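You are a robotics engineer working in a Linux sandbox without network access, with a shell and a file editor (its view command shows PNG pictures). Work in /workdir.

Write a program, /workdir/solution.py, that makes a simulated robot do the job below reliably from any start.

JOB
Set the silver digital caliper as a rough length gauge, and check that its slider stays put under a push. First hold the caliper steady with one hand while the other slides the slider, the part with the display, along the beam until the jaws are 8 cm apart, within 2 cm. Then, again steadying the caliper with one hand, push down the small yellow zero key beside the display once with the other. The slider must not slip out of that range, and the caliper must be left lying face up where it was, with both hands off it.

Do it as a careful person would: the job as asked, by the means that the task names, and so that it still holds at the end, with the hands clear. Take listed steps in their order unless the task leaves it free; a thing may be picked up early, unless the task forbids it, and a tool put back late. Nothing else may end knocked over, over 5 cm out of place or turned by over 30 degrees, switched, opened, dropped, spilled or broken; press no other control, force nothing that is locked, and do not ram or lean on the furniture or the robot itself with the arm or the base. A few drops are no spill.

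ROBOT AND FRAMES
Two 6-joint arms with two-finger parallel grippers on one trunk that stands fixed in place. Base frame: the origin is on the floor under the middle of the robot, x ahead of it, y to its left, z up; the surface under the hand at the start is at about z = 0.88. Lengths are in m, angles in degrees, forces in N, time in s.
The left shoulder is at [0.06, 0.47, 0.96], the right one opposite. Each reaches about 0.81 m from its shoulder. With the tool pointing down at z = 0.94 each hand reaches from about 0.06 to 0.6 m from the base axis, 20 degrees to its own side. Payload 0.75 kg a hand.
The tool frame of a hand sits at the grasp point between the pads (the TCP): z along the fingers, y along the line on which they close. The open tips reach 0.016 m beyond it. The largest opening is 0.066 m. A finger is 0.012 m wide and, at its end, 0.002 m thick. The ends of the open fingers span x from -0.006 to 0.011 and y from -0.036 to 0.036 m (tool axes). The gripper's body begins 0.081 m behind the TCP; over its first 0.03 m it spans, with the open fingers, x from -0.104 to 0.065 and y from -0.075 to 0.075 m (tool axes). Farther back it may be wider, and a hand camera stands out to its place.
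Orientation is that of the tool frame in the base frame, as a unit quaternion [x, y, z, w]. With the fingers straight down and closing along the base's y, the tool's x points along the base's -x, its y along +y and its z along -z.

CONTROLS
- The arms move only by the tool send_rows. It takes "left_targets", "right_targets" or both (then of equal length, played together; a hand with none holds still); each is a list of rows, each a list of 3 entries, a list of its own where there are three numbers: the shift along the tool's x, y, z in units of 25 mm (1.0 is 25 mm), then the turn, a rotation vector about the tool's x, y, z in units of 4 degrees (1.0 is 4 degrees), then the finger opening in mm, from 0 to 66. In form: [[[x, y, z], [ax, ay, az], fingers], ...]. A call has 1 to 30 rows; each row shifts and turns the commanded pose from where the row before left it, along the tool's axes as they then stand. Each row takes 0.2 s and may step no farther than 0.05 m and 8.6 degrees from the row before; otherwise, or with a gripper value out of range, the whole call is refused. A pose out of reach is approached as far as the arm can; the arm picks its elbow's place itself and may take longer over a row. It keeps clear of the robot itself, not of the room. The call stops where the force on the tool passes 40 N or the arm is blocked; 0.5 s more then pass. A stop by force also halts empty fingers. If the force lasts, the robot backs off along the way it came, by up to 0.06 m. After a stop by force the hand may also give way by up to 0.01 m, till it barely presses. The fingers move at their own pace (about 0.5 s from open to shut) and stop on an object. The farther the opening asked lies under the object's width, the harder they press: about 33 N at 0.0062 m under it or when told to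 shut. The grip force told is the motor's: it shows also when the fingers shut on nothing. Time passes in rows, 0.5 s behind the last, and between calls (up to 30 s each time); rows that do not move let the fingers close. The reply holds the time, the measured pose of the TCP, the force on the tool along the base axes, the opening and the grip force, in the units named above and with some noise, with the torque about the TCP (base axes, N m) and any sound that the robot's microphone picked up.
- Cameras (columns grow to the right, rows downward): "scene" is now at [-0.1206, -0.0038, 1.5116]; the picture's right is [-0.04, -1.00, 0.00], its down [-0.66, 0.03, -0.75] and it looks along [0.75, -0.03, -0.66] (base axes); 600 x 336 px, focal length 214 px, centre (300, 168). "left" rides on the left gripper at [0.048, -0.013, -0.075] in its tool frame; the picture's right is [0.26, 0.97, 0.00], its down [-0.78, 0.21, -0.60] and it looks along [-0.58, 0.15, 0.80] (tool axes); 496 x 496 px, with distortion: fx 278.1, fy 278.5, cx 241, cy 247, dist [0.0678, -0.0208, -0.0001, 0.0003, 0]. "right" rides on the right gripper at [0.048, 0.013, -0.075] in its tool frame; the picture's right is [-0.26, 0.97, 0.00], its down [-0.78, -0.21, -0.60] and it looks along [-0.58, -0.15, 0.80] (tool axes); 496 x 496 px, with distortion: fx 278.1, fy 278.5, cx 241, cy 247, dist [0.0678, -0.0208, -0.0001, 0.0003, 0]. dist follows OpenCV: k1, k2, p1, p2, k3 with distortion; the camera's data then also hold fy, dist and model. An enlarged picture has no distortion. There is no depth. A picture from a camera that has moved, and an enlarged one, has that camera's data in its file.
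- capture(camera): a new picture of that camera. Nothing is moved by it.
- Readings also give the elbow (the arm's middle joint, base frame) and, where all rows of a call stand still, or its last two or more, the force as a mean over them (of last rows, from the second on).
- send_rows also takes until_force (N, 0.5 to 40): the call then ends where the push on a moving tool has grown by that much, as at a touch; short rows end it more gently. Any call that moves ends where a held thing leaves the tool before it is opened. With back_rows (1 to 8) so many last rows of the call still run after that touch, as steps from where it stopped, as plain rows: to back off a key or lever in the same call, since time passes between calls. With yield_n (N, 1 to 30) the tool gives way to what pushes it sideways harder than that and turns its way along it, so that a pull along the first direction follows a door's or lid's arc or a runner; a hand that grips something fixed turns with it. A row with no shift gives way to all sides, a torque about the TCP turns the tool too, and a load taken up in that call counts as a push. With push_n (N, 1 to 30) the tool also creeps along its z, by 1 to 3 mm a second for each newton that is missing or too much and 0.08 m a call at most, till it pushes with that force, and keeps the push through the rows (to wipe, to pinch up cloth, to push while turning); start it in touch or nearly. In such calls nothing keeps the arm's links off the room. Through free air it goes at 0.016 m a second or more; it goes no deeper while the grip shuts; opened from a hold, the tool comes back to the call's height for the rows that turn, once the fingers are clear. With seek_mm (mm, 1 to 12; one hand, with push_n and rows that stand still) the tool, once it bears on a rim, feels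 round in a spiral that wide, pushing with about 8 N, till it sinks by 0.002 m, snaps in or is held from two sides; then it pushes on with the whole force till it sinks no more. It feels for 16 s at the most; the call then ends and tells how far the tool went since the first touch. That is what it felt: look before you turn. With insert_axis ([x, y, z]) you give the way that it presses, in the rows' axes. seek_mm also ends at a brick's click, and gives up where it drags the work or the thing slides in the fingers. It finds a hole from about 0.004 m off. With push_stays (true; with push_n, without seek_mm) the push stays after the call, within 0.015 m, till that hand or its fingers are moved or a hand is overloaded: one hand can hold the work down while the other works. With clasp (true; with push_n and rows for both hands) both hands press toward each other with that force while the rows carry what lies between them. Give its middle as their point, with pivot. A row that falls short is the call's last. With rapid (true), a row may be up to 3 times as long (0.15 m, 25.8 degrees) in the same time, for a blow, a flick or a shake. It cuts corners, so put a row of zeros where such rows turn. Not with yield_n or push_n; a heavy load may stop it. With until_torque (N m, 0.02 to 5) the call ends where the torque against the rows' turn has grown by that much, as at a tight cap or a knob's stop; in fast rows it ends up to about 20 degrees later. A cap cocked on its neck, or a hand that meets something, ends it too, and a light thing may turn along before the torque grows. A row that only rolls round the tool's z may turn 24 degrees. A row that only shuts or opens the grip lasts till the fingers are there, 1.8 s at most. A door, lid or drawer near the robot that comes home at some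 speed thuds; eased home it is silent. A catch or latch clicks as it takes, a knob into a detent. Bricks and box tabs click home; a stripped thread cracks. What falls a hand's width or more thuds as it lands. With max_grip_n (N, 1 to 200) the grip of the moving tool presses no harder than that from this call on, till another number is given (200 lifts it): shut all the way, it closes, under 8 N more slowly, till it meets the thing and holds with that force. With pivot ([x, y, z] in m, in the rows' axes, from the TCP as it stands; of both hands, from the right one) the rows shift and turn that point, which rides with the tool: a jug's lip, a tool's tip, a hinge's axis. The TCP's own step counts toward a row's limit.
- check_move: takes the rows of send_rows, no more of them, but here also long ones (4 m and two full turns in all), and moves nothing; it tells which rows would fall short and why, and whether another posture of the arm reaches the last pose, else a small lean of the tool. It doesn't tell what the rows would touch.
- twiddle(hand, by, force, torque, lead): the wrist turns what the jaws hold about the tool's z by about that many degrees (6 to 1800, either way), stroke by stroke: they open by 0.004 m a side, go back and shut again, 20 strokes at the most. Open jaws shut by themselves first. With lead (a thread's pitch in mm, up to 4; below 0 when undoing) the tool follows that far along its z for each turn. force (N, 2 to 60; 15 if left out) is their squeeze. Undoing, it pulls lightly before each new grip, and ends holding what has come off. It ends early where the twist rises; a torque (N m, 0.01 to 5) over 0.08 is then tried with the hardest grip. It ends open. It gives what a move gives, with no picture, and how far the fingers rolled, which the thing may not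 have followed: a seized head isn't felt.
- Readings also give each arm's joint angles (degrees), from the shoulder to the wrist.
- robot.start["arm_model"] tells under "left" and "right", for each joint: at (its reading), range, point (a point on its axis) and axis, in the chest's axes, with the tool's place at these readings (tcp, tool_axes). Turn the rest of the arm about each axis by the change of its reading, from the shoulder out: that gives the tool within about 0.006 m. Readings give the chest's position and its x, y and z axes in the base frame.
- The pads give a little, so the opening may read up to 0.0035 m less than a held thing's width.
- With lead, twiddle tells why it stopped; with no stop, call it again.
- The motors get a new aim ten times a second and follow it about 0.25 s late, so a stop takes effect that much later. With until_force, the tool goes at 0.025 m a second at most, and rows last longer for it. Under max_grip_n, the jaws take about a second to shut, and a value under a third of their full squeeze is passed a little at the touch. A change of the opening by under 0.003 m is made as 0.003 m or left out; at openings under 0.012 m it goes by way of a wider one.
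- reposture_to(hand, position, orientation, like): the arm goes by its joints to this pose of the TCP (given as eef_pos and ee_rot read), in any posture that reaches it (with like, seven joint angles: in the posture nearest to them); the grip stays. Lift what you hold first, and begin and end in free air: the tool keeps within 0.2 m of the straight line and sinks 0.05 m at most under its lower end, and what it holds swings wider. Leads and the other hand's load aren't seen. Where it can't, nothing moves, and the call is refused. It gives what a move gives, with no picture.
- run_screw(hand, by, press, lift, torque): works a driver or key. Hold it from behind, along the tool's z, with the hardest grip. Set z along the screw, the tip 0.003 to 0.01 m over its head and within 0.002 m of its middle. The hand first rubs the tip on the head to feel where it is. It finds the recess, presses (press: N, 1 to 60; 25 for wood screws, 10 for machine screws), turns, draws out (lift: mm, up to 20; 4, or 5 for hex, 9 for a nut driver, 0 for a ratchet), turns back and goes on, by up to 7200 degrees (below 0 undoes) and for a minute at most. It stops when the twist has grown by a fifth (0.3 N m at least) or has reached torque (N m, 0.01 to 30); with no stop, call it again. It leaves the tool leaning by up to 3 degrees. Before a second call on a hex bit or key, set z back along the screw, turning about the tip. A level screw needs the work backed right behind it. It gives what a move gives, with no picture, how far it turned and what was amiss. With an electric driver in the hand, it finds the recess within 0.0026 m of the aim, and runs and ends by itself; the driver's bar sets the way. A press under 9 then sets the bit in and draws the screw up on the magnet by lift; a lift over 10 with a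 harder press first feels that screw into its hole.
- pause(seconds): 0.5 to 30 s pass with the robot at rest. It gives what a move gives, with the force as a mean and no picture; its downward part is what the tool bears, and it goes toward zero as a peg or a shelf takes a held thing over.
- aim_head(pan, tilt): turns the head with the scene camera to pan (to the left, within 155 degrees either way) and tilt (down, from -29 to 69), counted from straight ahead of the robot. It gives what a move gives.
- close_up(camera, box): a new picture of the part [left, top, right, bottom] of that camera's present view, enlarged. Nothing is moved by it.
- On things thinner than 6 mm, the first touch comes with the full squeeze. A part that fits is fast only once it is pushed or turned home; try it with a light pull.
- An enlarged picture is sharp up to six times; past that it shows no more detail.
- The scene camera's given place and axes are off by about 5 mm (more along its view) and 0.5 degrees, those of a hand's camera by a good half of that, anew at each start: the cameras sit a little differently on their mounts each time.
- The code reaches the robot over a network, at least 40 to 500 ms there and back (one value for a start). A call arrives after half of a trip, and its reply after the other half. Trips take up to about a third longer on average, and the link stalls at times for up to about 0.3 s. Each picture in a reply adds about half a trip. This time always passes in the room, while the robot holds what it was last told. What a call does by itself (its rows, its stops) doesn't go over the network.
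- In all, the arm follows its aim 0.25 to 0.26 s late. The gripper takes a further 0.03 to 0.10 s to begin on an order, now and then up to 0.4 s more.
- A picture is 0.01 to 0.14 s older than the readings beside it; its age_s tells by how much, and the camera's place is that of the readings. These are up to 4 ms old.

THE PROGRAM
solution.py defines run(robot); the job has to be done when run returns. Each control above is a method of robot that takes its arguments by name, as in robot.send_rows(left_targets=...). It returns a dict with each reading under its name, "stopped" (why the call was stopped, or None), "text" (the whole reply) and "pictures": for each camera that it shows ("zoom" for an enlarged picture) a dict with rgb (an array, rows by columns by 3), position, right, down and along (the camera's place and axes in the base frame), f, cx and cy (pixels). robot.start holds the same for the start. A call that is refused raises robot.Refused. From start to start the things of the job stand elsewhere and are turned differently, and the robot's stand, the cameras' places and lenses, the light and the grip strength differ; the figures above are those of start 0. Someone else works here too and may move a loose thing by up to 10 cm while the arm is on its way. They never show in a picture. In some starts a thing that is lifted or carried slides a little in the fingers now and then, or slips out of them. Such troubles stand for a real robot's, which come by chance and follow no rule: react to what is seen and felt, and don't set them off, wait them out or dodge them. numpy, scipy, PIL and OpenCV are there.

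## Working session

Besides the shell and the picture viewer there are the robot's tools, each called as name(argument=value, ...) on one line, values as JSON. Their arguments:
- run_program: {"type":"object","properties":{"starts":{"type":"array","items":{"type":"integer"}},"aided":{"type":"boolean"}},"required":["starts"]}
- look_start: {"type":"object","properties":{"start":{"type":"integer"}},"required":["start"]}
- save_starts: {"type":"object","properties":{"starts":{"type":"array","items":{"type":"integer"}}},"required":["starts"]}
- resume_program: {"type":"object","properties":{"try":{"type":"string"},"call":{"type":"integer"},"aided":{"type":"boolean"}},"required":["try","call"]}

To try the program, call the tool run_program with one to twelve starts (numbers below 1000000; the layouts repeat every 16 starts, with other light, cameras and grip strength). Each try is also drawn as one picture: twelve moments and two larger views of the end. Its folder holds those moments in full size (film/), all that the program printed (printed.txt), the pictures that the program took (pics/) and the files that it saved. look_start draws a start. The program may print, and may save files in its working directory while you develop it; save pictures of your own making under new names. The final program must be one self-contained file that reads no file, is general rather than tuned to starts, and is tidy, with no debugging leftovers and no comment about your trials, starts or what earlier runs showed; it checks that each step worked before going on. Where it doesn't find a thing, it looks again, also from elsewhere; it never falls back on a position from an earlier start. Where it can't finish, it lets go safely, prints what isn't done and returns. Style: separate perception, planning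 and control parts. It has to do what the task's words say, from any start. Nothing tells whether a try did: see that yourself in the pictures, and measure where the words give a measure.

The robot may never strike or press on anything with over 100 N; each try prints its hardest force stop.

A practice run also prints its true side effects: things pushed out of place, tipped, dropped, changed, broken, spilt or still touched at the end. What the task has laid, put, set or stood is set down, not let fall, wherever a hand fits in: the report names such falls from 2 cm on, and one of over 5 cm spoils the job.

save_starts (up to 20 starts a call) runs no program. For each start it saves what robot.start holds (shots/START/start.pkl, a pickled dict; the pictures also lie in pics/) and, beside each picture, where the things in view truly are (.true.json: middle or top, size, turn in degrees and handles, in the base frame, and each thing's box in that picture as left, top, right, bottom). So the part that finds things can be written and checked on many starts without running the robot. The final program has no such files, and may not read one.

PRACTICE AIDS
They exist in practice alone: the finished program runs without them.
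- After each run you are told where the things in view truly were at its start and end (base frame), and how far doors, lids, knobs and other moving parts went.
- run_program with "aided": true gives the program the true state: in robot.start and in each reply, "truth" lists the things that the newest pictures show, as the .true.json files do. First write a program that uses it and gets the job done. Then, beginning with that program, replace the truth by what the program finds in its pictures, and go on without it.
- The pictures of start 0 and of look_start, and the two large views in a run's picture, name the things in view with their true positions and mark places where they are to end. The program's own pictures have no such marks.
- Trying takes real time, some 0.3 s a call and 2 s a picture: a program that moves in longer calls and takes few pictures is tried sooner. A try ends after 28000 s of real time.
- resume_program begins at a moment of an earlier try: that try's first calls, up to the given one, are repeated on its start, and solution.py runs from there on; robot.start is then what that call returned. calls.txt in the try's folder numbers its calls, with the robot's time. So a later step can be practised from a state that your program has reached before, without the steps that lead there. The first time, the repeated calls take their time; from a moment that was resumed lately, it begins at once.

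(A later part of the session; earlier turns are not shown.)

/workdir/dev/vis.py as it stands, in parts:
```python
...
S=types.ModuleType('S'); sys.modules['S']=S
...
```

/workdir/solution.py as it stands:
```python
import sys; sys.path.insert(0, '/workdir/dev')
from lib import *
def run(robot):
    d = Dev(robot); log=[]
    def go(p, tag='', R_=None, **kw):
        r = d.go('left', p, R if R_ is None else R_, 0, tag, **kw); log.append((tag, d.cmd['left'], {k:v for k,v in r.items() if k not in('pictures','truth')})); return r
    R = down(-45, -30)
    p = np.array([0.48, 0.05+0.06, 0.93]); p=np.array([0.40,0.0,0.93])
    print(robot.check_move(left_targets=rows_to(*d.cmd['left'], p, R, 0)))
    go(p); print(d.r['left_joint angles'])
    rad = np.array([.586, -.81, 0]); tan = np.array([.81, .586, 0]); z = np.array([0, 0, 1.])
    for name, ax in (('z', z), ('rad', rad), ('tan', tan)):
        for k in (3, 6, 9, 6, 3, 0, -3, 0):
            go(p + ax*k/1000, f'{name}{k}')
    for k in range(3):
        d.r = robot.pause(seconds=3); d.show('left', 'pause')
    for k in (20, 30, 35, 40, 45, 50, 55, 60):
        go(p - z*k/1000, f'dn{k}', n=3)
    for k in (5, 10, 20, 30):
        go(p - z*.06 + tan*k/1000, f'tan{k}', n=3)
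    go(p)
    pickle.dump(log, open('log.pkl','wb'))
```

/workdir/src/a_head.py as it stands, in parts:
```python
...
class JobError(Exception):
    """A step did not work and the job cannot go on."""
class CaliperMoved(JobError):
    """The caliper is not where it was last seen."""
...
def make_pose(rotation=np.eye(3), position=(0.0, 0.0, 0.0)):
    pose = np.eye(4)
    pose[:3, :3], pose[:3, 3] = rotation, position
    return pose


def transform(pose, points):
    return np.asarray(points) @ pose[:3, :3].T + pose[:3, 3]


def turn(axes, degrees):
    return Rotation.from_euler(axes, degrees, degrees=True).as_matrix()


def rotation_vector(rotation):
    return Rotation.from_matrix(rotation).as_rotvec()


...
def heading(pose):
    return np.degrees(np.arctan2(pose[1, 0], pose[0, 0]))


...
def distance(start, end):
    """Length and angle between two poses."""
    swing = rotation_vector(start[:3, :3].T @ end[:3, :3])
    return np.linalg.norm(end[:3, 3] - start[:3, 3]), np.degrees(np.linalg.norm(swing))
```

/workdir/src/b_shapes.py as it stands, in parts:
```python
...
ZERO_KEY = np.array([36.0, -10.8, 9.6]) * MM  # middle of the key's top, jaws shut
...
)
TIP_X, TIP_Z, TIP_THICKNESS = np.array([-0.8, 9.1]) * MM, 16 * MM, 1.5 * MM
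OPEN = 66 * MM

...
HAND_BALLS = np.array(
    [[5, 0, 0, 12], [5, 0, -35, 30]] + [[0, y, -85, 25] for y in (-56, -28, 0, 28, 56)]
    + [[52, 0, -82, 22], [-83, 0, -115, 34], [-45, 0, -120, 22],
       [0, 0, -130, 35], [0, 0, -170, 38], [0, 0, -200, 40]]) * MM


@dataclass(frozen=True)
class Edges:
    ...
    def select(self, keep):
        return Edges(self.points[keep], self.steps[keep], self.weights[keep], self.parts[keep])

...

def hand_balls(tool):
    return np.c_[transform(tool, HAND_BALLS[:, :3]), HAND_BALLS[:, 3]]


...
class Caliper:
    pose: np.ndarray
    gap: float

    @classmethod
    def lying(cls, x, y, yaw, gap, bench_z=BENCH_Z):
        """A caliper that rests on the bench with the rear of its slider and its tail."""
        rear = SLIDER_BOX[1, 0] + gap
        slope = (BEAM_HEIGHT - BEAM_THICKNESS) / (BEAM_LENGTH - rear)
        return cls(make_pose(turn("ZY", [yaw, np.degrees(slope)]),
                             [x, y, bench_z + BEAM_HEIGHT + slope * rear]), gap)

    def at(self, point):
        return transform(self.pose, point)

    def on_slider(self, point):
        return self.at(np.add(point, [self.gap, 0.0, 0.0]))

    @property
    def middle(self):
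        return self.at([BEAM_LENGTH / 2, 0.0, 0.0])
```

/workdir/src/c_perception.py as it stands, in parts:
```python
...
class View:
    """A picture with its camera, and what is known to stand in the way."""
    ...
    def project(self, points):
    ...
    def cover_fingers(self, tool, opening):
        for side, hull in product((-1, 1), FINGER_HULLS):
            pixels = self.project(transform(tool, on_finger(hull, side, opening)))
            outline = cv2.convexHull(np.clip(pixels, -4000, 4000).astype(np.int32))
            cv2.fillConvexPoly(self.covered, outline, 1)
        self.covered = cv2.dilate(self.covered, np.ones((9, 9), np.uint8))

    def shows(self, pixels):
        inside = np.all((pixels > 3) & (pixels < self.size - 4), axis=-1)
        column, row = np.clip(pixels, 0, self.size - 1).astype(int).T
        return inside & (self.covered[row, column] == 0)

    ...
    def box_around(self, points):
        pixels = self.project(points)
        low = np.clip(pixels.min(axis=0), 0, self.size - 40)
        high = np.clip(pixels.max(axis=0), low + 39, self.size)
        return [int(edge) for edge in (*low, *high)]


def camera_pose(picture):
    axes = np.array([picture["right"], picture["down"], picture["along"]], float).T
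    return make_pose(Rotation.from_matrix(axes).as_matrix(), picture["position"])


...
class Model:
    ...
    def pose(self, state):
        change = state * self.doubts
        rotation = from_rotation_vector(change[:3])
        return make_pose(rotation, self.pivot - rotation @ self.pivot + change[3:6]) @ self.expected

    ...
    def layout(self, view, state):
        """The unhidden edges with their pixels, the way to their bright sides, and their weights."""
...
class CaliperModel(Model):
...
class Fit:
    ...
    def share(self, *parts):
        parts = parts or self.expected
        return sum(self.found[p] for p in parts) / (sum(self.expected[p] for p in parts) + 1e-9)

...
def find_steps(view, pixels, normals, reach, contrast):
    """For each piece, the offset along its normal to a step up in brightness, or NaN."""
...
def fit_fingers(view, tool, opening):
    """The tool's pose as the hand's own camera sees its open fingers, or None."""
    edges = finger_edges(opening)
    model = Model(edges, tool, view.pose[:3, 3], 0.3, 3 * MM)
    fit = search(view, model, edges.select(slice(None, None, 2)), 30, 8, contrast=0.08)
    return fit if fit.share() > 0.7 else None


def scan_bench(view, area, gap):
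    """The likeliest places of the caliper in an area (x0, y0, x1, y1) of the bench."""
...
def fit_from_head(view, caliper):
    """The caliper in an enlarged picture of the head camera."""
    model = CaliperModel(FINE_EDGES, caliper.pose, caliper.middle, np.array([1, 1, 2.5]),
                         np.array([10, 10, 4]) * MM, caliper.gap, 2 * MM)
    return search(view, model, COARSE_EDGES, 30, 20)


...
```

View /workdir/m1.png

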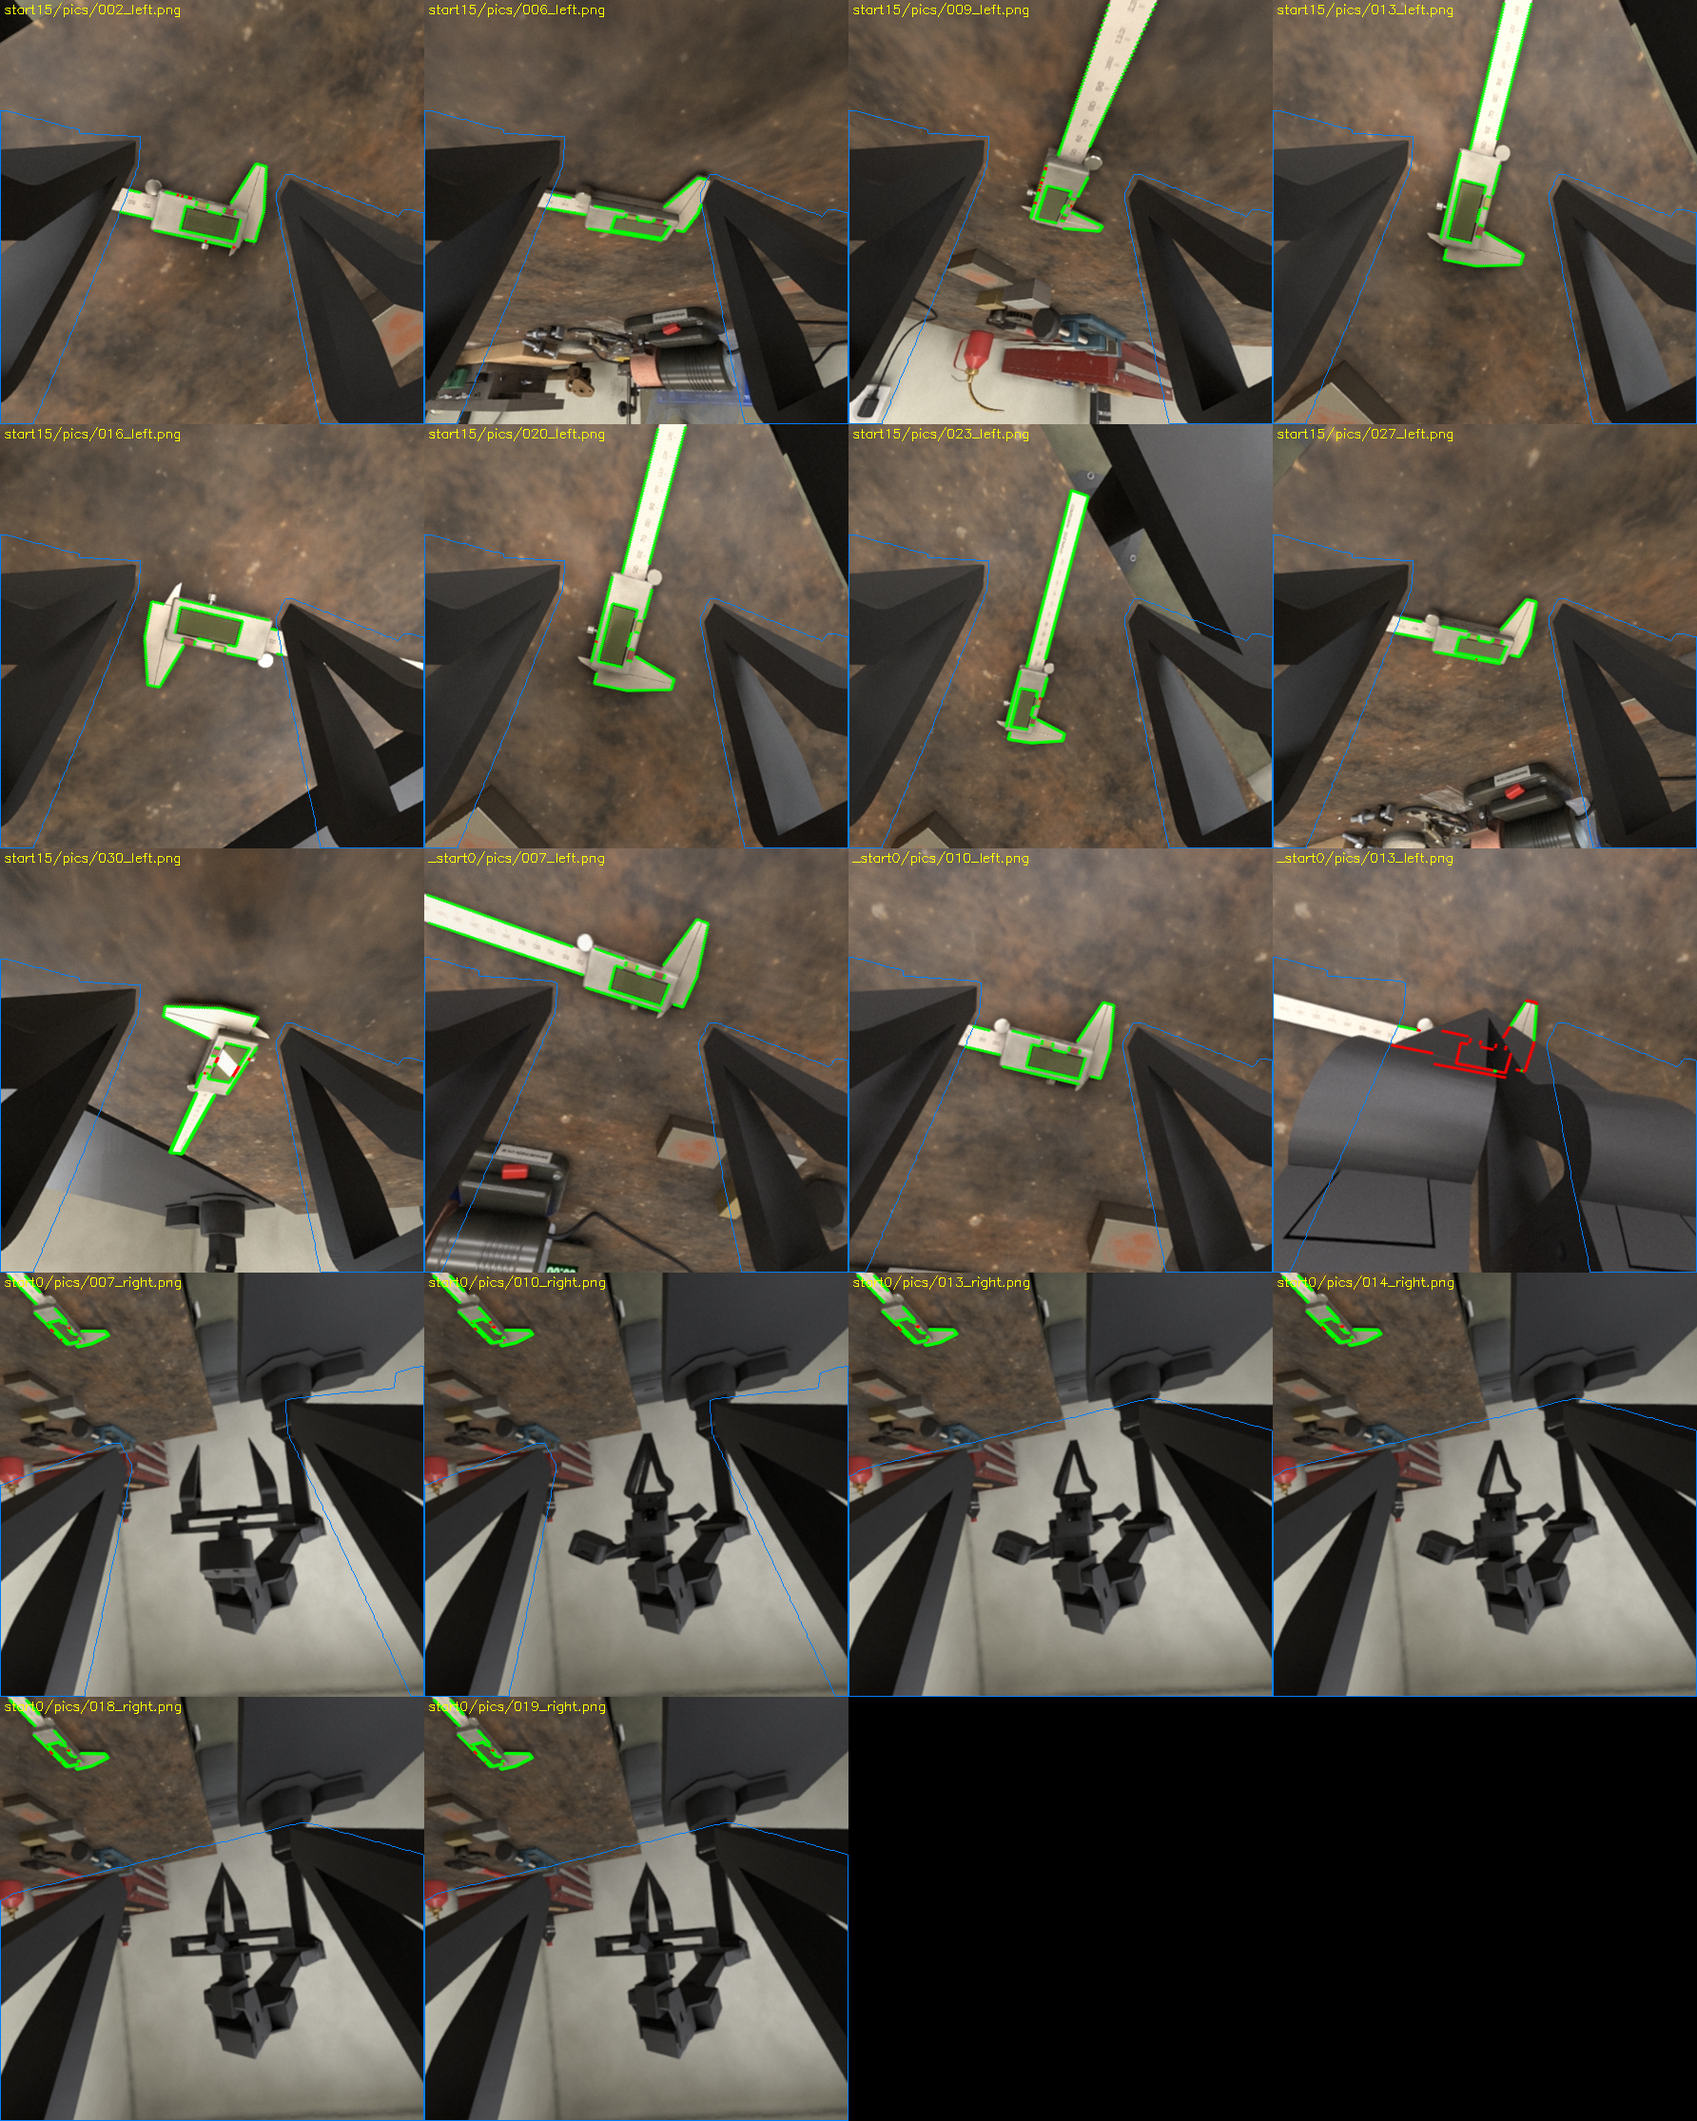

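```bash
cd /workdir; python - <<'E'
s=open('src/b_shapes.py').read()
s=s.replace("TIP_X, TIP_Z, TIP_THICKNESS = np.array([-0.8, 9.1]) * MM, 16 * MM, 1.5 * MM\n","TIP_CORNERS = np.array([[x, y, z] for x, z in ((-0.8, 15.3), (9.1, 16.0)) for y in (-1.2, 1.2)]) * MM\n")
s=s.replace('''def hand_balls(tool):
    return np.c_[transform(tool, HAND_BALLS[:, :3]), HAND_BALLS[:, 3]]
''','''def lowest_tip(rotation):
    """The lowest place of the shut fingertips, from the TCP along the base's axes."""
    corners = TIP_CORNERS @ rotation.T
    weights = np.exp((corners[:, 2].min() - corners[:, 2]) / (0.3 * MM))
    return weights @ corners / weights.sum()
''')
s=s.replace('''    @property
    def middle(self):''','''    def with_gap(self, gap):
        return Caliper.lying(*self.pose[:2, 3], heading(self.pose), gap)

    @property
    def middle(self):''')
s=s.replace("def lying(cls, x, y, yaw, gap, bench_z=BENCH_Z):","def lying(cls, x, y, yaw, gap):").replace("[x, y, bench_z + BEAM","[x, y, BENCH_Z + BEAM")
open('src/b_shapes.py','w').write(s)
E
cat > src/d_planning.py <<'E'

# ======================================================================== planning

SHOULDERS = {"left": np.array([0.06, 0.47, 0.96]), "right": np.array([0.06, -0.47, 0.96])}
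UPPER_ARM, FOREARM, WRIST_TO_TCP = np.array([0.0595, 0.0, 0.3]), 0.3, 0.1998
# Waist, shoulder, elbow, forearm roll, wrist pitch, wrist roll.  The ranges leave out
# the stretched elbow and the straight wrist, where the arm cannot be steered finely.
JOINT_RANGES = np.array([[-170, 170], [-100, 66], [32, 170], [-130, 130], [12, 122], [-168, 168]])
JOINT_COMFORT = np.array([10, 15, 35, 30, 25, 20])

GRIP_SPOT = np.array([218.0, 0.0, -3.3]) * MM     # on the bench, to both sides of the beam's tail
PUSH_SPOT = np.array([1.3, -2.0, 3.0]) * MM       # on the slider's front face, jaws shut
RUN_UP = 10 * MM
SURVEY_SPOT = np.array([10.0, 0.0, 70.0]) * MM    # both jaws are in sight from here
GRIP_HOVERS = np.array([100, 40, 12]) * MM
KEY_HOVERS = np.array([40, 14, 5]) * MM
LEAST_ROOM, AMPLE_ROOM = 8 * MM, 45 * MM


def joints_for(hand, tool):
    wrist = tool[:3, 3] - WRIST_TO_TCP * tool[:3, 2] - SHOULDERS[hand]
    upper, crank = np.linalg.norm(UPPER_ARM), np.arctan2(UPPER_ARM[0], UPPER_ARM[2])
    bend = np.arccos(np.clip((wrist @ wrist - upper ** 2 - FOREARM ** 2) / (2 * upper * FOREARM), -1, 1))
    waist = np.arctan2(wrist[1], wrist[0])
    shoulder = (np.arctan2(np.hypot(*wrist[:2]), wrist[2]) - crank
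                - np.arctan2(FOREARM * np.sin(bend), upper + FOREARM * np.cos(bend)))
    rest = turn("ZY", np.degrees([waist, shoulder + bend + crank])).T @ tool[:3, :3]
    return np.degrees([waist, shoulder, bend + crank, np.arctan2(rest[1, 2], rest[0, 2]),
                       np.arccos(np.clip(rest[2, 2], -1, 1)), np.arctan2(rest[2, 1], -rest[2, 0])])


def arm_at(hand, joints):
    """The elbow, the wrist and the tool's pose."""
    elbow = SHOULDERS[hand] + turn("ZY", joints[:2]) @ UPPER_ARM
    forearm = turn("ZY", [joints[0], joints[1] + joints[2]])
    wrist = elbow + FOREARM * forearm[:, 2]
    rotation = forearm @ turn("ZYZ", joints[3:])
    return elbow, wrist, make_pose(rotation, wrist + WRIST_TO_TCP * rotation[:, 2])


def tool_for(hand, joints):
    return arm_at(hand, joints)[2]


def arm_balls(hand, joints):
    elbow, wrist, tool = arm_at(hand, joints)
    return np.r_[np.c_[transform(tool, HAND_BALLS[:, :3]), HAND_BALLS[:, 3]],
                 np.c_[np.linspace(wrist, elbow, 7)[1:], np.full(6, 38 * MM)]]


def room_between(balls, others):
    apart = np.linalg.norm(balls[:, None, :3] - others[:, :3], axis=2)
    return np.min(apart - balls[:, 3:] - others[:, 3])


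def rest_pose(hand):
    """Beside the work, out of the head camera's sight of it."""
    side = np.sign(SHOULDERS[hand][1])
    return make_pose(turn("ZX", [180, 180]), [0.27, 0.31 * side, 1.12])


def tool_over(caliper, attitude, spot, height=0.0):
    """The tool's pose that has the fingertips at a height over a spot of the caliper."""
    rotation = turn("z", heading(caliper.pose)) @ attitude
    return make_pose(rotation, caliper.at(spot) + height * UP - lowest_tip(rotation))


def along_beam(length):
    return np.array([length, 0.0, 0.0])


@dataclass(frozen=True)
class Stance:
    """How one hand stands to the caliper for its share of the job."""
    hand: str
    attitude: np.ndarray     # the tool's rotation in a level frame along the beam
    cost: float
    balls: np.ndarray        # all that the arm takes up while it works
    way_in: np.ndarray       # and on its way from rest


def crowding(room):
    return np.inf if room < LEAST_ROOM else 3 * max(0.0, 1 - room / AMPLE_ROOM) ** 2


def try_stance(caliper, hand, attitude, spots, cost):
    """The stance in which a hand visits the spots in their order, or None if it cannot."""
    joints = np.array([joints_for(hand, tool_over(caliper, attitude, spot)) for spot in spots])
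    margins = np.minimum(joints - JOINT_RANGES[:, 0], JOINT_RANGES[:, 1] - joints).min(axis=0)
    if margins.min() < 0 or np.ptp(joints, axis=0).max() > 90:
        return None
    balls = np.array([arm_balls(hand, posture) for posture in joints])
    body = balls[:, FINGER_BALLS:]
    cost += 3 * np.sum(np.maximum(0, 1 - margins / JOINT_COMFORT) ** 2)
    cost += crowding(np.min(body[..., 2] - body[..., 3]) - BENCH_Z)
    way_in = [arm_balls(hand, posture)
              for posture in np.linspace(joints_for(hand, rest_pose(hand)), joints[0], 8)]
    return Stance(hand, attitude, cost, np.concatenate(balls), np.concatenate(way_in))


def holding_stances(caliper):
    """The fingers close level across the beam; the hand may lean along it."""
    spots = [GRIP_SPOT + GRIP_HOVERS[0] * UP, GRIP_SPOT]
    for hand, facing, lean in product(HANDS, (0, 180), range(-40, 41, 5)):
        yield try_stance(caliper, hand, turn("ZYX", [facing, lean, 180]), spots, 0.5 * (lean / 30) ** 2)


def working_stances(caliper):
    """The tips' edge lies about across the beam, its end at the camera a little raised."""
    key = ZERO_KEY + along_beam(GAP)
    spots = [SURVEY_SPOT, PUSH_SPOT - along_beam(RUN_UP), PUSH_SPOT + along_beam(GAP),
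             key + KEY_HOVERS[0] * UP, key]
    for hand, skew, pitch, lean in product(HANDS, range(-75, 76, 15), (-12, -22), range(-40, 41, 10)):
        attitude = turn("ZYX", [90 + skew, pitch, 180 + lean])
        overhang = max(0.0, -attitude[0, 2])
        yield try_stance(caliper, hand, attitude, spots,
                         (skew / 75) ** 2 + 0.3 * (pitch / 22) ** 2 + 0.4 * (lean / 40) ** 2 + 6 * overhang ** 2)


def plan_stances(caliper):
    """The easiest pair of stances, holding and working, in which the arms keep apart."""
    holding, working = ([stance for stance in stances(caliper) if stance]
                        for stances in (holding_stances, working_stances))
    pairs = sorted(((hold, work) for hold, work in product(holding, working) if hold.hand != work.hand),
                   key=lambda pair: pair[0].cost + pair[1].cost)
    best, least = None, np.inf
    for hold, work in pairs:
        if hold.cost + work.cost >= least:
            break
        standing = hold.balls[len(hold.balls) // 2:]
        resting = work.way_in[:len(standing)]
        room = min(room_between(standing, np.r_[work.balls, work.way_in]), room_between(resting, hold.way_in))
        if hold.cost + work.cost + crowding(room) < least:
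            best, least = (hold, work), hold.cost + work.cost + crowding(room)
    if best is None:
        raise JobError("the two hands cannot both get at the caliper")
    return best

E
python - <<'E'
s=open('/workdir/src/b_shapes.py').read()
s=s.replace("[0, 0, -130, 35], [0, 0, -170, 38], [0, 0, -200, 40]]) * MM\n","[0, 0, -130, 35], [0, 0, -170, 38], [0, 0, -200, 40]]) * MM\nFINGER_BALLS = 2\n")
open('/workdir/src/b_shapes.py','w').write(s)
E
cd dev; cat > t_plan.py <<'E'
from vis import *
L=[(.429,.016,-91),(.366,-.063,-96),(.417,.014,-138),(.391,-.106,-22),(.408,.042,-107),(.363,-.08,-63),(.408,-.088,-45),(.337,-.088,-117),(.407,.002,-79),(.359,-.079,-74),(.415,-.026,-88),(.383,-.128,-65),(.478,-.07,-100),(.321,.047,-159),(.427,-.07,-124),(.356,.089,-139)]
def cal(x,y,a):
    p=np.array([x,y,0])+S.turn('z',a)@[-.11,.012,0]; return S.Caliper.lying(p[0],p[1],a,0.)
def show(tag,k):
    t=time.time()
    try: h,w=S.plan_stances(k)
    except S.JobError: print(tag,'NONE',f'{time.time()-t:.1f}'); return
    eul=lambda R:np.round(S.Rotation.from_matrix(R@S.turn('x',180)).as_euler('ZYX',degrees=True)).astype(int)
    q=lambda s,p:np.round(S.joints_for(s.hand,S.tool_over(k,s.attitude,p))).astype(int)
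    print(tag,f'{time.time()-t:.1f}',h.hand[0],eul(h.attitude),f'{h.cost:.1f}',q(h,S.GRIP_SPOT),'|',eul(w.attitude),f'{w.cost:.1f}',q(w,S.ZERO_KEY+[.08,0,0]),f'{1e3*S.room_between(h.balls[len(h.balls)//2:],w.balls):.0f}')
if __name__=='__main__':
    for i,l in enumerate(L): show(i,cal(*l))
E
python t_plan.py
```

```text
0 0.2 r [180 -30   0] 0.6 [ 36  28  87  32  50 109] | [105 -12 -20] 0.2 [-52  34  71   3  51 115] 39
1 0.2 r [180 -20   0] 0.2 [ 37  12 110  20  46 120] | [ 90 -22 -20] 0.5 [-62  37  68   8  46 123] 38
2 0.3 r [ 0 30  0] 0.8 [ 58  17 106 -16  30  28] | [ 60 -22   0] 0.9 [ -49   35   70  -13   56 -145] 25
3 0.3 r [180  10   0] 1.7 [40 41 60 -9 75 64] | [ 60 -12 -40] 1.5 [-65  44  62  28  40  65] 18
4 0.3 r [180 -20   0] 0.3 [ 48  25  89  11  48 148] | [ 45 -22 -20] 0.8 [ -42   34   74  -30   62 -144] 53
5 0.3 r [180 -10   0] 0.1 [35 26 86 11 67 94] | [ 90 -22 -30] 0.7 [-68  41  65  30  48  76] 41
6 0.3 r [180   0   0] 1.7 [35 41 59  0 80 80] | [ 90 -12 -40] 1.4 [-65  44  61  32  43  57] 38
7 0.3 r [180 -25   0] 1.3 [ 45  -2 131  16  28 150] | [120 -12 -30] 0.5 [-63  37  70  -3  41 119] 44
8 0.2 r [180 -25   0] 0.3 [ 35  31  80  26  60 103] | [ 90 -12 -20] 0.2 [-54  34  72   3  51 116] 37
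9 0.3 r [180 -15   0] 0.1 [ 34  20  96  17  60 100] | [ 75 -12 -30] 0.7 [-60  38  68  -7  43 127] 44
10 0.2 r [180 -20   0] 0.2 [ 35  26  89  20  56 113] | [ 90 -22 -20] 0.5 [-57  36  70  10  46 119] 38
11 0.2 r [180  -5   0] 0.0 [31 24 89  5 67 93] | [105 -12 -40] 2.5 [-68  49  51  29  46  63] 41
12 0.1 r [180 -15   0] 0.1 [ 31  27  85  13  59 125] | [105 -22 -30] 2.0 [-53  49  50   1  45 128] 38
13 0.3 r [180 -20   0] 0.2 [  78   25   90  -20   56 -113] | [ 90 -22 -20] 0.4 [ -48   23   92  -33   56 -139] 38
14 0.2 r [180 -25   0] 1.7 [ 41   9 116  12  31 156] | [135 -12 -30] 1.2 [-56  43  58  -3  47 118] 39
15 0.3 r [180 -20   0] 0.2 [  69   27   87  -12   49 -146] | [ 75 -12 -20] 0.3 [ -43   26   85  -25   67 -147] 37
```

```bash
cd /workdir/dev; cat > t_plan2.py <<'E'
from t_plan import *
rng=np.random.default_rng(1); bad=0; C=[]
for n in range(160):
    x,y,a=L[n%16]; r=.1*np.sqrt(rng.random()); b=rng.random()*6.28
    x+=r*np.cos(b);y+=r*np.sin(b);a+=rng.uniform(-25,25)
    k=cal(x,y,a)
    if min(k.at([0,-.048,0])[0],k.at([.232,0,0])[0])<.2: continue
    try: h,w=S.plan_stances(k); C.append(h.cost+w.cost)
    except S.JobError: print(n%16,np.round([x,y,a],2).tolist(),'NONE',sum(1 for s in S.holding_stances(k) if s and s.hand=='right'),sum(1 for s in S.working_stances(k) if s and s.hand=='left')); bad+=1
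print(bad,len(C),np.percentile(C,[50,75,90,100]))
E
python t_plan2.py
```

```text
6 [0.4, -0.04, -32.48] NONE 4 34
3 [0.46, -0.17, -23.4] NONE 13 0
11 [0.39, -0.18, -79.42] NONE 34 0
12 [0.56, -0.04, -83.73] NONE 0 4
6 [0.47, -0.03, -51.19] NONE 0 26
12 [0.49, -0.17, -85.44] NONE 34 0
3 [0.46, -0.04, -10.32] NONE 0 21
11 [0.45, -0.14, -75.73] NONE 34 0
9 [0.4, -0.02, -51.4] NONE 0 53
14 [0.45, -0.16, -115.42] NONE 32 0
3 [0.47, -0.07, -38.69] NONE 0 11
0 [0.49, 0.08, -75.68] NONE 0 83
8 [0.49, 0.03, -62.62] NONE 0 43
14 [0.47, -0.14, -131.13] NONE 27 0
6 [0.39, -0.01, -34.43] NONE 0 51
11 [0.44, -0.19, -87.53] NONE 34 0
11 [0.47, -0.15, -51.86] NONE 21 0
12 [0.46, -0.15, -84.74] NONE 34 0
14 [0.51, -0.12, -103.81] NONE 27 0
19 131 [1.18 1.9  3.59 6.57]
```

```bash
cd /workdir; cat > src/e_control.py <<'E'

# ========================================================================= control

ROW_SHIFT, ROW_TURN, ROWS_A_CALL = 25 * MM, 4.0, 30
FAST, SLOW, GENTLE = 22 * MM, 6 * MM, 2 * MM       # the mean way of a row
# How far friction keeps each joint from its aim after it has risen, and after it has fallen.
FIRST_LAGS = np.array([[-0.2, -0.55, -0.55, -0.15, -0.2, -0.5], [0.2, 1.5, 0.55, 0.4, 0.65, 0.3]])
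STANDSTILL = np.array([0.02, 0.02, 0.03, 0.15, 0.1, 0.3])      # smaller turns are not worth making
JOINT_STIFFNESS = np.array([165, 275, 400, 40, 40, np.inf])    # N m / rad


def row_between(start, end, opening):
    step = np.linalg.inv(start) @ end
    return [(step[:3, 3] / ROW_SHIFT).tolist(),
            (np.degrees(rotation_vector(step[:3, :3])) / ROW_TURN).tolist(), float(opening / MM)]


class Arm:
    """One soft arm.  Its poses are those that its camera has confirmed, not the bare readings."""

    def __init__(self, robot, hand):
        self.robot, self.hand, self.reply = robot, hand, robot.start
        self.aim, self.opening = self.reading, OPEN
        self.lags = FIRST_LAGS.copy()
        self.twist, self.shift = np.eye(3), np.zeros(3)
        self.told_mount = np.linalg.inv(self.reading) @ camera_pose(robot.start["pictures"][hand])
        self.mount = None

    @property
    def reading(self):
        return make_pose(Rotation.from_quat(self.reply[f"{self.hand}_ee_rot"]).as_matrix(),
                         self.reply[f"{self.hand}_eef_pos"])

    @property
    def width(self):
        return max(0.0, self.reply[f"{self.hand}_width"])

    @property
    def tool(self):
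        return self.corrected(self.reading)

    @property
    def tip(self):
        return self.tool[:3, 3] + lowest_tip(self.tool[:3, :3])

    @property
    def balls(self):
        return arm_balls(self.hand, joints_for(self.hand, self.reading))

    def corrected(self, reading):
        return make_pose(self.twist @ reading[:3, :3], reading[:3, 3] + self.shift)

    def correct(self, reading, tool):
        self.twist, self.shift = tool[:3, :3] @ reading[:3, :3].T, tool[:3, 3] - reading[:3, 3]

    def play(self, aims):
        """Send the arm through the aims, a row for each."""
        for first in range(0, len(aims), ROWS_A_CALL):
            poses = [self.aim, *aims[first:first + ROWS_A_CALL]]
            rows = [row_between(a, b, self.opening) for a, b in zip(poses[:-1], poses[1:])]
            self.reply, self.aim = self.robot.send_rows(**{f"{self.hand}_targets": rows}), poses[-1]
            if self.reply["stopped"]:
                self.aim = self.reading
                raise JobError(f"the {self.hand} arm was stopped: {self.reply['stopped']}")

    def set_fingers(self, opening):
        self.opening = opening
        self.play([self.aim] * 4)

    def way(self, start, end, pace):
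        """Aims from one set of joint angles to another, eased at both ends."""
        length, angle = distance(tool_for(self.hand, start), tool_for(self.hand, end))
        count = int(np.ceil(max(length / pace, angle / 4, np.abs(end - start).max() / 4, 1e-6)))
        shares = (1 - np.cos(np.linspace(0, np.pi, count + 1)[1:])) / 2
        return [tool_for(self.hand, start + share * (end - start)) for share in shares]

    def wind_up(self, joints, force):
        """How far past their places the joints must aim to press with a force."""
        here = tool_for(self.hand, joints)[:3, 3]
        levers = np.array([tool_for(self.hand, joints + 0.1 * unit)[:3, 3] - here for unit in np.eye(6)])
        return np.degrees(levers @ force / np.radians(0.1) / JOINT_STIFFNESS)

    def move(self, goal, pace=SLOW, force=None):
        """One move that aims past the goal by each joint's lag, and by a force if it ends in touch."""
        start, aimed = joints_for(self.hand, self.reading), joints_for(self.hand, self.aim)
        end = joints_for(self.hand, make_pose(self.twist.T @ goal[:3, :3], goal[:3, 3] - self.shift))
        rising, falling = end - start > STANDSTILL, start - end > STANDSTILL
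        lag = np.select([rising, falling], self.lags, np.clip(start - aimed, *self.lags))
        last = end - lag + (0 if force is None else self.wind_up(end, force))
        aims = self.way(aimed, start - lag, FAST) + self.way(start - lag, last, pace)
        self.play(aims + aims[-1:] * 2)
        if force is None:
            left = np.clip(joints_for(self.hand, self.reading) - last, FIRST_LAGS[0] - 1, FIRST_LAGS[1] + 1)
            self.lags = np.sort(np.where([rising, falling], left, self.lags), axis=0)

    def reach(self, goal, tolerance, pace=SLOW):
        """Move until the tool is at the goal."""
        for _ in range(6):
            length, angle = distance(self.tool, goal)
            if length < tolerance and angle < 1.5:
                return
            self.move(goal, pace)
        if distance(self.tool, goal)[0] > tolerance + 2 * MM:
            raise JobError(f"the {self.hand} hand does not get to where it is sent")

    def rise(self, height):
        self.move(make_pose(position=height * UP) @ self.tool)

    def rest(self):
        self.opening = OPEN
        self.move(self.corrected(rest_pose(self.hand)), FAST)

E
cat > src/f_job.py <<'E'

# ============================================================================= job

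WORK_AREA = (0.15, -0.4, 0.66, 0.4)
HEAD_VIEWS = ((0, 50), (25, 45), (-25, 45), (0, 62))      # pan and tilt
GRIP_OPENING = 36 * MM
BENCH_TOUCH, KEY_PUSH = 3.0, 7.0                           # N


class Job:
    def __init__(self, robot):
        self.robot = robot
        self.arms = {hand: Arm(robot, hand) for hand in HANDS}
        self.caliper = self.holding = self.working = None

    @property
    def holder(self):
        return self.arms[self.holding.hand]

    @property
    def worker(self):
        return self.arms[self.working.hand]

    # ---- looking

    def picture(self, camera):
        return self.robot.capture(camera=camera)["pictures"][camera]

    def measure_camera(self, arm):
        """Find how a hand's camera sits, by the open fingers in its picture."""
        for picture in (self.robot.start["pictures"][arm.hand], self.picture(arm.hand)):
            view = View(picture, arm.told_mount, channel=np.max)
            fit = fit_fingers(view, np.eye(4), arm.width)
            if fit:
                arm.mount = np.linalg.inv(fit.pose) @ view.pose
                return
        raise JobError(f"the {arm.hand} camera does not show its fingers")

    def head_look(self, overview, guess):
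        """The caliper as the head camera sees it near a guess, or None."""
        corners = guess.at([[u, v, 0.0] for u in (-0.04, BEAM_LENGTH + 0.03) for v in (-0.07, 0.04)])
        picture = self.robot.close_up(camera="scene", box=overview.box_around(corners))["pictures"]["zoom"]
        view = View(picture, balls=np.concatenate([arm.balls for arm in self.arms.values()]))
        fit = fit_from_head(view, guess)
        if fit.share() > 0.7:
            return Caliper.lying(*fit.pose[:2, 3], heading(fit.pose), fit.gap)
        return None

    def find_caliper(self):
        for pan, tilt in HEAD_VIEWS:
            self.robot.aim_head(pan=pan, tilt=tilt)
            overview = View(self.picture("scene"))
            for _, guess in scan_bench(overview, WORK_AREA, 0.0)[:2]:
                caliper = self.head_look(overview, guess)
                if caliper:
                    return caliper
        raise JobError("no caliper is to be seen")

    def hand_look(self, arm, rough=False, gap_doubt=0.5 * MM):
        """Measure where a hand is against the caliper."""
        picture = self.picture(arm.hand)
        reading = camera_pose(picture) @ np.linalg.inv(arm.told_mount)
        tool = arm.corrected(reading)
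        other = self.worker if arm is self.holder else self.holder
        view = View(picture, tool @ arm.mount, other.balls)
        view.cover_fingers(tool, arm.width)
        fit = fit_from_hand(view, self.caliper, tool, rough, gap_doubt)
        if fit.share() < 0.6:
            raise CaliperMoved(f"the {arm.hand} camera does not show the caliper where it was")
        self.caliper = self.caliper.with_gap(fit.gap)
        arm.correct(reading, self.caliper.pose @ np.linalg.inv(fit.pose) @ tool)
        return fit

    # ---- the steps

    def take_hold(self):
        arm, attitude = self.holder, self.holding.attitude
        for height in GRIP_HOVERS:
            first = height == GRIP_HOVERS[0]
            arm.move(tool_over(self.caliper, attitude, GRIP_SPOT, height), FAST if first else SLOW)
            self.hand_look(arm, rough=first)
            arm.opening = GRIP_OPENING
        arm.reach(tool_over(self.caliper, attitude, GRIP_SPOT, 7 * MM), 1.2 * MM)
        arm.move(tool_over(self.caliper, attitude, GRIP_SPOT), GENTLE, -BENCH_TOUCH * UP)
        self.hand_look(arm)
        arm.set_fingers(0.0)
        self.hand_look(arm)
        if abs(arm.width - BEAM_WIDTH) > 4.5 * MM:
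            raise CaliperMoved("the fingers did not close on the beam")
        self.caliper = self.head_look(View(self.picture("scene")), self.caliper) or self.caliper

    def survey(self, rough, gap_doubt):
        arm = self.worker
        arm.move(tool_over(self.caliper, self.working.attitude, SURVEY_SPOT), FAST)
        arm.set_fingers(OPEN)
        self.hand_look(arm, rough, gap_doubt)

    def push_slider(self):
        arm, attitude = self.worker, self.working.attitude
        start = PUSH_SPOT + along_beam(self.caliper.gap - RUN_UP)
        arm.move(tool_over(self.caliper, attitude, start, 40 * MM))
        self.hand_look(arm)
        arm.set_fingers(0.0)
        arm.move(tool_over(self.caliper, attitude, start, 15 * MM))
        self.hand_look(arm)
        arm.reach(tool_over(self.caliper, attitude, start), 1 * MM)
        self.hand_look(arm)
        arm.reach(tool_over(self.caliper, attitude, start), 1 * MM)
        forward = self.caliper.pose[:3, 0]
        force = 1.0
        for gap in np.arange(self.caliper.gap + 5 * MM, GAP + 1 * MM, 15 * MM):
            arm.move(tool_over(self.caliper.with_gap(gap), attitude, PUSH_SPOT + along_beam(gap)), force=force * forward)
            done = transform(np.linalg.inv(self.caliper.pose), arm.tip)[0] - PUSH_SPOT[0]
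            force = np.clip(force + 400 * (gap - done), 0, 12)
            self.caliper = self.caliper.with_gap(max(self.caliper.gap, done))
            self.hand_look(arm, gap_doubt=2 * MM)
        arm.move(make_pose(position=-6 * MM * forward + 3 * MM * UP) @ arm.tool)
        arm.rise(25 * MM)

    def press_key(self):
        arm, attitude = self.worker, self.working.attitude

        def over_key(height):
            return tool_over(self.caliper, attitude, KEY_SPOT + along_beam(self.caliper.gap), height)

        arm.move(over_key(KEY_HOVERS[0]))
        self.hand_look(arm)
        arm.set_fingers(0.0)
        for height in KEY_HOVERS[1:]:
            arm.reach(over_key(height), 0.8 * MM)
            self.hand_look(arm)
        arm.reach(over_key(KEY_HOVERS[-1] - 1 * MM), 0.8 * MM)
        arm.move(over_key(-1 * MM), GENTLE, -KEY_PUSH * UP)
        self.hand_look(arm)
        arm.rise(KEY_HOVERS[0])

    def let_go(self):
        self.worker.rise(50 * MM)
        self.worker.rest()
        self.holder.set_fingers(GRIP_OPENING)
        self.holder.rise(80 * MM)
        self.holder.rest()

    def do(self):
        for arm in self.arms.values():
            arm.rest()
            self.measure_camera(arm)
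        self.caliper = self.find_caliper()
        self.holding, self.working = plan_stances(self.caliper)
        self.take_hold()
        self.survey(True, 0.5 * MM)
        self.push_slider()
        self.survey(False, 4 * MM)
        self.press_key()
        self.survey(False, 2 * MM)
        self.let_go()
        self.caliper = self.head_look(View(self.picture("scene")), self.caliper)


def run(robot):
    Job(robot).do()
E
python - <<'E'
s=open('/workdir/src/d_planning.py').read()
s=s.replace("RUN_UP = 10 * MM\n","KEY_SPOT = ZERO_KEY - [0.0, 0.7 * MM, 0.0]        # toward the rim, clear of the display\nRUN_UP = 10 * MM\n").replace("key = ZERO_KEY + along_beam(GAP)","key = KEY_SPOT + along_beam(GAP)")
open('/workdir/src/d_planning.py','w').write(s)
E
cat > dev/footer.py <<'E'


# ---------------------------------------------------------------- development only
import pickle as _pk
np.set_printoptions(suppress=True, precision=1, linewidth=220)
_log = open("dev.log", "w")
_J = {}
_n = [0]
_calls = []
def _say(*a): print(*a, file=_log, flush=True)
def _truth(r):
    for t in r.get("truth", []) or []:
        _J[t["name"]] = t
    return " ".join(f"{t['name'].split()[1]}={t['now']*1e3:.1f}" for t in r.get("truth", []) or [] if t["name"].startswith("caliper") and "now" in t)
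def _overlay(view, fit, name, edges=None):
    sc = 1.0
    im = np.ascontiguousarray(view.rgb[..., ::-1].astype("u1"))
    cs, _ = cv2.findContours(view.covered, cv2.RETR_LIST, cv2.CHAIN_APPROX_SIMPLE)
    cv2.drawContours(im, cs, -1, (255, 128, 0), 1)
    m = CaliperModel(FINE_EDGES, fit.pose, np.zeros(3), 0, 0, fit.gap)
    e, px, n, w = m.layout(view, np.zeros(7)); sh = view.shows(px); err = find_steps(view, px, n, 2, .14)
    for p, s, r in zip(px, sh, err):
        if s: cv2.circle(im, tuple(int(v) for v in np.round(p * 16)), 12, (0, 255, 0) if abs(r) < 1.2 else (0, 0, 255), -1, cv2.LINE_AA, 4)
    k = view.project(transform(fit.pose, ZERO_KEY + [fit.gap, 0, 0]))
    cv2.drawMarker(im, tuple(int(v) for v in np.clip(np.round(k), -999, 999)), (0, 255, 255), cv2.MARKER_CROSS, 8)
    cv2.putText(im, name, (4, 14), 0, .45, (0, 255, 255))
    cv2.imwrite(f"ov_{name}.jpg", im)
def _fmt(f): return " ".join(f"{p[0]}{f.found[p]:.0f}/{f.expected[p]:.0f}" for p in sorted(f.found))
def _wrap_fit(fn, tag):
    def g(view, caliper, *a, **k):
        fit = fn(view, caliper, *a, **k); _n[0] += 1
        _overlay(view, fit, f"{_n[0]:02d}{tag}")
        extra = ""
        if tag == "hand":
            tool = a[0]; tip = tool[:3, 3] + lowest_tip(tool[:3, :3])
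            extra = f"tip {transform(np.linalg.inv(fit.pose), tip) * 1e3} was {transform(np.linalg.inv(caliper.pose), tip) * 1e3}"
        else:
            extra = f"at {transform(fit.pose, [.11, -.012, 0]) * 1e3} yaw {heading(fit.pose):.1f}"
        _say(f"  LOOK{_n[0]:02d} {tag} {_fmt(fit)} st {fit.state} gap {fit.gap * 1e3:.1f} {extra} {_J.get('last', '')}")
        _pk.dump((dict(pose=view.pose, balls=view.balls), caliper.pose, caliper.gap, a, k, fit.pose, fit.gap, _J.get("call"), _J.get("w")), open(f"fit_{_n[0]:02d}.pkl", "wb"))
        return fit
    return g
fit_from_hand = _wrap_fit(fit_from_hand, "hand"); fit_from_head = _wrap_fit(fit_from_head, "head")
_move = Arm.move
def _mv(self, goal, pace=SLOW, force=None):
    try: return _move(self, goal, pace, force)
    finally:
        job = _J["job"]; c = job.caliper
        R = np.eye(3) if c is None else c.pose[:3, :3].T
        tip = self.tip * 1e3 if c is None else transform(np.linalg.inv(c.pose), self.tip) * 1e3
        r = self.reply
        _say(f"{r['time']:.0f}s c{_J.get('call')} {self.hand[0]} tip {tip} err {R @ (self.tool[:3, 3] - goal[:3, 3]) * 1e3} {distance(self.tool, goal)[1]:.1f} F {R @ r[self.hand + '_contact_force']} w {self.width * 1e3:.1f}", "" if force is None else f"push {np.linalg.norm(force):.1f}", r["stopped"] or "")
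Arm.move = _mv
def _wrap_step(name):
    fn = getattr(Job, name)
    def g(self, *a, **k):
        _say("==", name); return fn(self, *a, **k)
    setattr(Job, name, g)
for _name in ("take_hold", "survey", "push_slider", "press_key", "let_go", "find_caliper"):
    if hasattr(Job, _name): _wrap_step(_name)
_plan = plan_stances
def plan_stances(c):
    h, w = _plan(c)
    eul = lambda R: np.round(Rotation.from_matrix(R @ turn("x", 180)).as_euler("ZYX", degrees=True))
    _say("PLAN", h.hand, eul(h.attitude), f"{h.cost:.1f}", eul(w.attitude), f"{w.cost:.1f}")
    return h, w
_init = Job.__init__
def _ini(self, robot): _J["job"] = self; _init(self, robot)
Job.__init__ = _ini
class _Spy:
    def __init__(s, r): s._r = r; s.start = r.start; s.Refused = r.Refused; s.keys = set(r.start); _J["call"] = 0
    def __getattr__(s, name):
        def g(**k):
            out = getattr(s._r, name)(**k); _J["call"] += 1
            if "truth" in out: _J["last"] = _truth(out)
            if "left_width" in out: _J["w"] = (out["left_width"], out["right_width"])
            for key in set(out) - s.keys - {"pictures", "truth", "text", "stopped"}: _say("  NEWKEY", key, out[key])
            for line in out["text"].splitlines():
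                if any(w in line.lower() for w in ("sound", "heard", "click", "thud", "short", "reach")): _say("  TEXT", line[:200])
            _calls.append((name, k, {a: b for a, b in out.items() if a != "pictures"}))
            return out
        return g
_run = run
def run(robot):
    try: _run(_Spy(robot))
    finally: _pk.dump(_calls, open("calls.pkl", "wb"))
E
cat > build.sh <<'E'
#!/bin/bash
cd /workdir
if [ "$1" = final ]; then cat src/[a-z]_*.py > solution.py; else cat src/[a-z]_*.py dev/footer.py $1 > solution.py; fi
python -m py_compile solution.py && wc -l solution.py
E
chmod +x build.sh; ./build.sh
```

```text
1004 solution.py
```

run_program(starts=[0], aided=true)

```text
start 0: the program ran to its end; ended at 174 s after 85 calls; force stops 0; side effects: none; picture: runs/008_start0/film.png
truly, at the start (base frame, m): digital caliper middle [0.429, 0.016, 0.884], turned -91.0 degrees; caliper slider middle [0.441, 0.093, 0.889], slid to -0.0 (shut 0.0, open 0.15); caliper power key middle [0.432, 0.11, 0.897], slid to -0.0 (shut 0.0, open 0.001); steel block middle [0.595, 0.21, 0.89], turned -90.0 degrees; aluminium block middle [0.59, 0.295, 0.895], turned -90.0 degrees; vise knob middle [0.62, 0.41, 0.913], turned to -0.0 degrees (shut 0.0, open 360.0)
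truly, at the end (base frame, m): digital caliper middle [0.428, 0.017, 0.885], turned -91.0 degrees; caliper slider middle [0.439, 0.012, 0.888], slid to 0.0815 (shut 0.0, open 0.15); caliper zero key middle [0.429, 0.009, 0.896], slid to -0.0 (shut 0.0, open 0.001); aluminium block middle [0.59, 0.295, 0.895], turned -90.0 degrees; caliper power key middle [0.43, 0.029, 0.896], slid to -0.0 (shut 0.0, open 0.001); steel block middle [0.595, 0.21, 0.89], turned -90.0 degrees; caliper lock screw middle [0.46, 0.019, 0.885], turned to 0.0 degrees (shut 0.0, open 180.0); vise knob middle [0.62, 0.41, 0.913], turned to -0.0 degrees (shut 0.0, open 360.0); flange nut middle [0.639, -0.25, 0.89], turned 77.0 degrees
truly, parts that move: caliper slider slides from 0 (shut) to 150 (open) mm: -0 at the start, -0 to 81.5 on the way, 81.5 at the end; caliper power key slides from 0 (shut) to 1 (open) mm: -0 at the start, -0 to -0 on the way, -0 at the end; vise knob turns from 0 (shut) to 360 (open) degrees: -0 at the start, -0 to -0 on the way, -0 at the end; caliper zero key slides from 0 (shut) to 1 (open) mm: -0 at the start, -0 to 1 on the way, -0 at the end; short bolt's clamp plate slides from 0 (shut) to 66 (open) mm: 11 at the start, 11 to 11 on the way, 11 at the end; pink grinding wheel turns from 0 (shut) to 360 (open) degrees: -0 at the start, -0 to -0 on the way, -0 at the end; caliper lock screw turns from 0 (shut) to 180 (open) degrees: 0 at the start, 0 to 0 on the way, 0 at the end
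```

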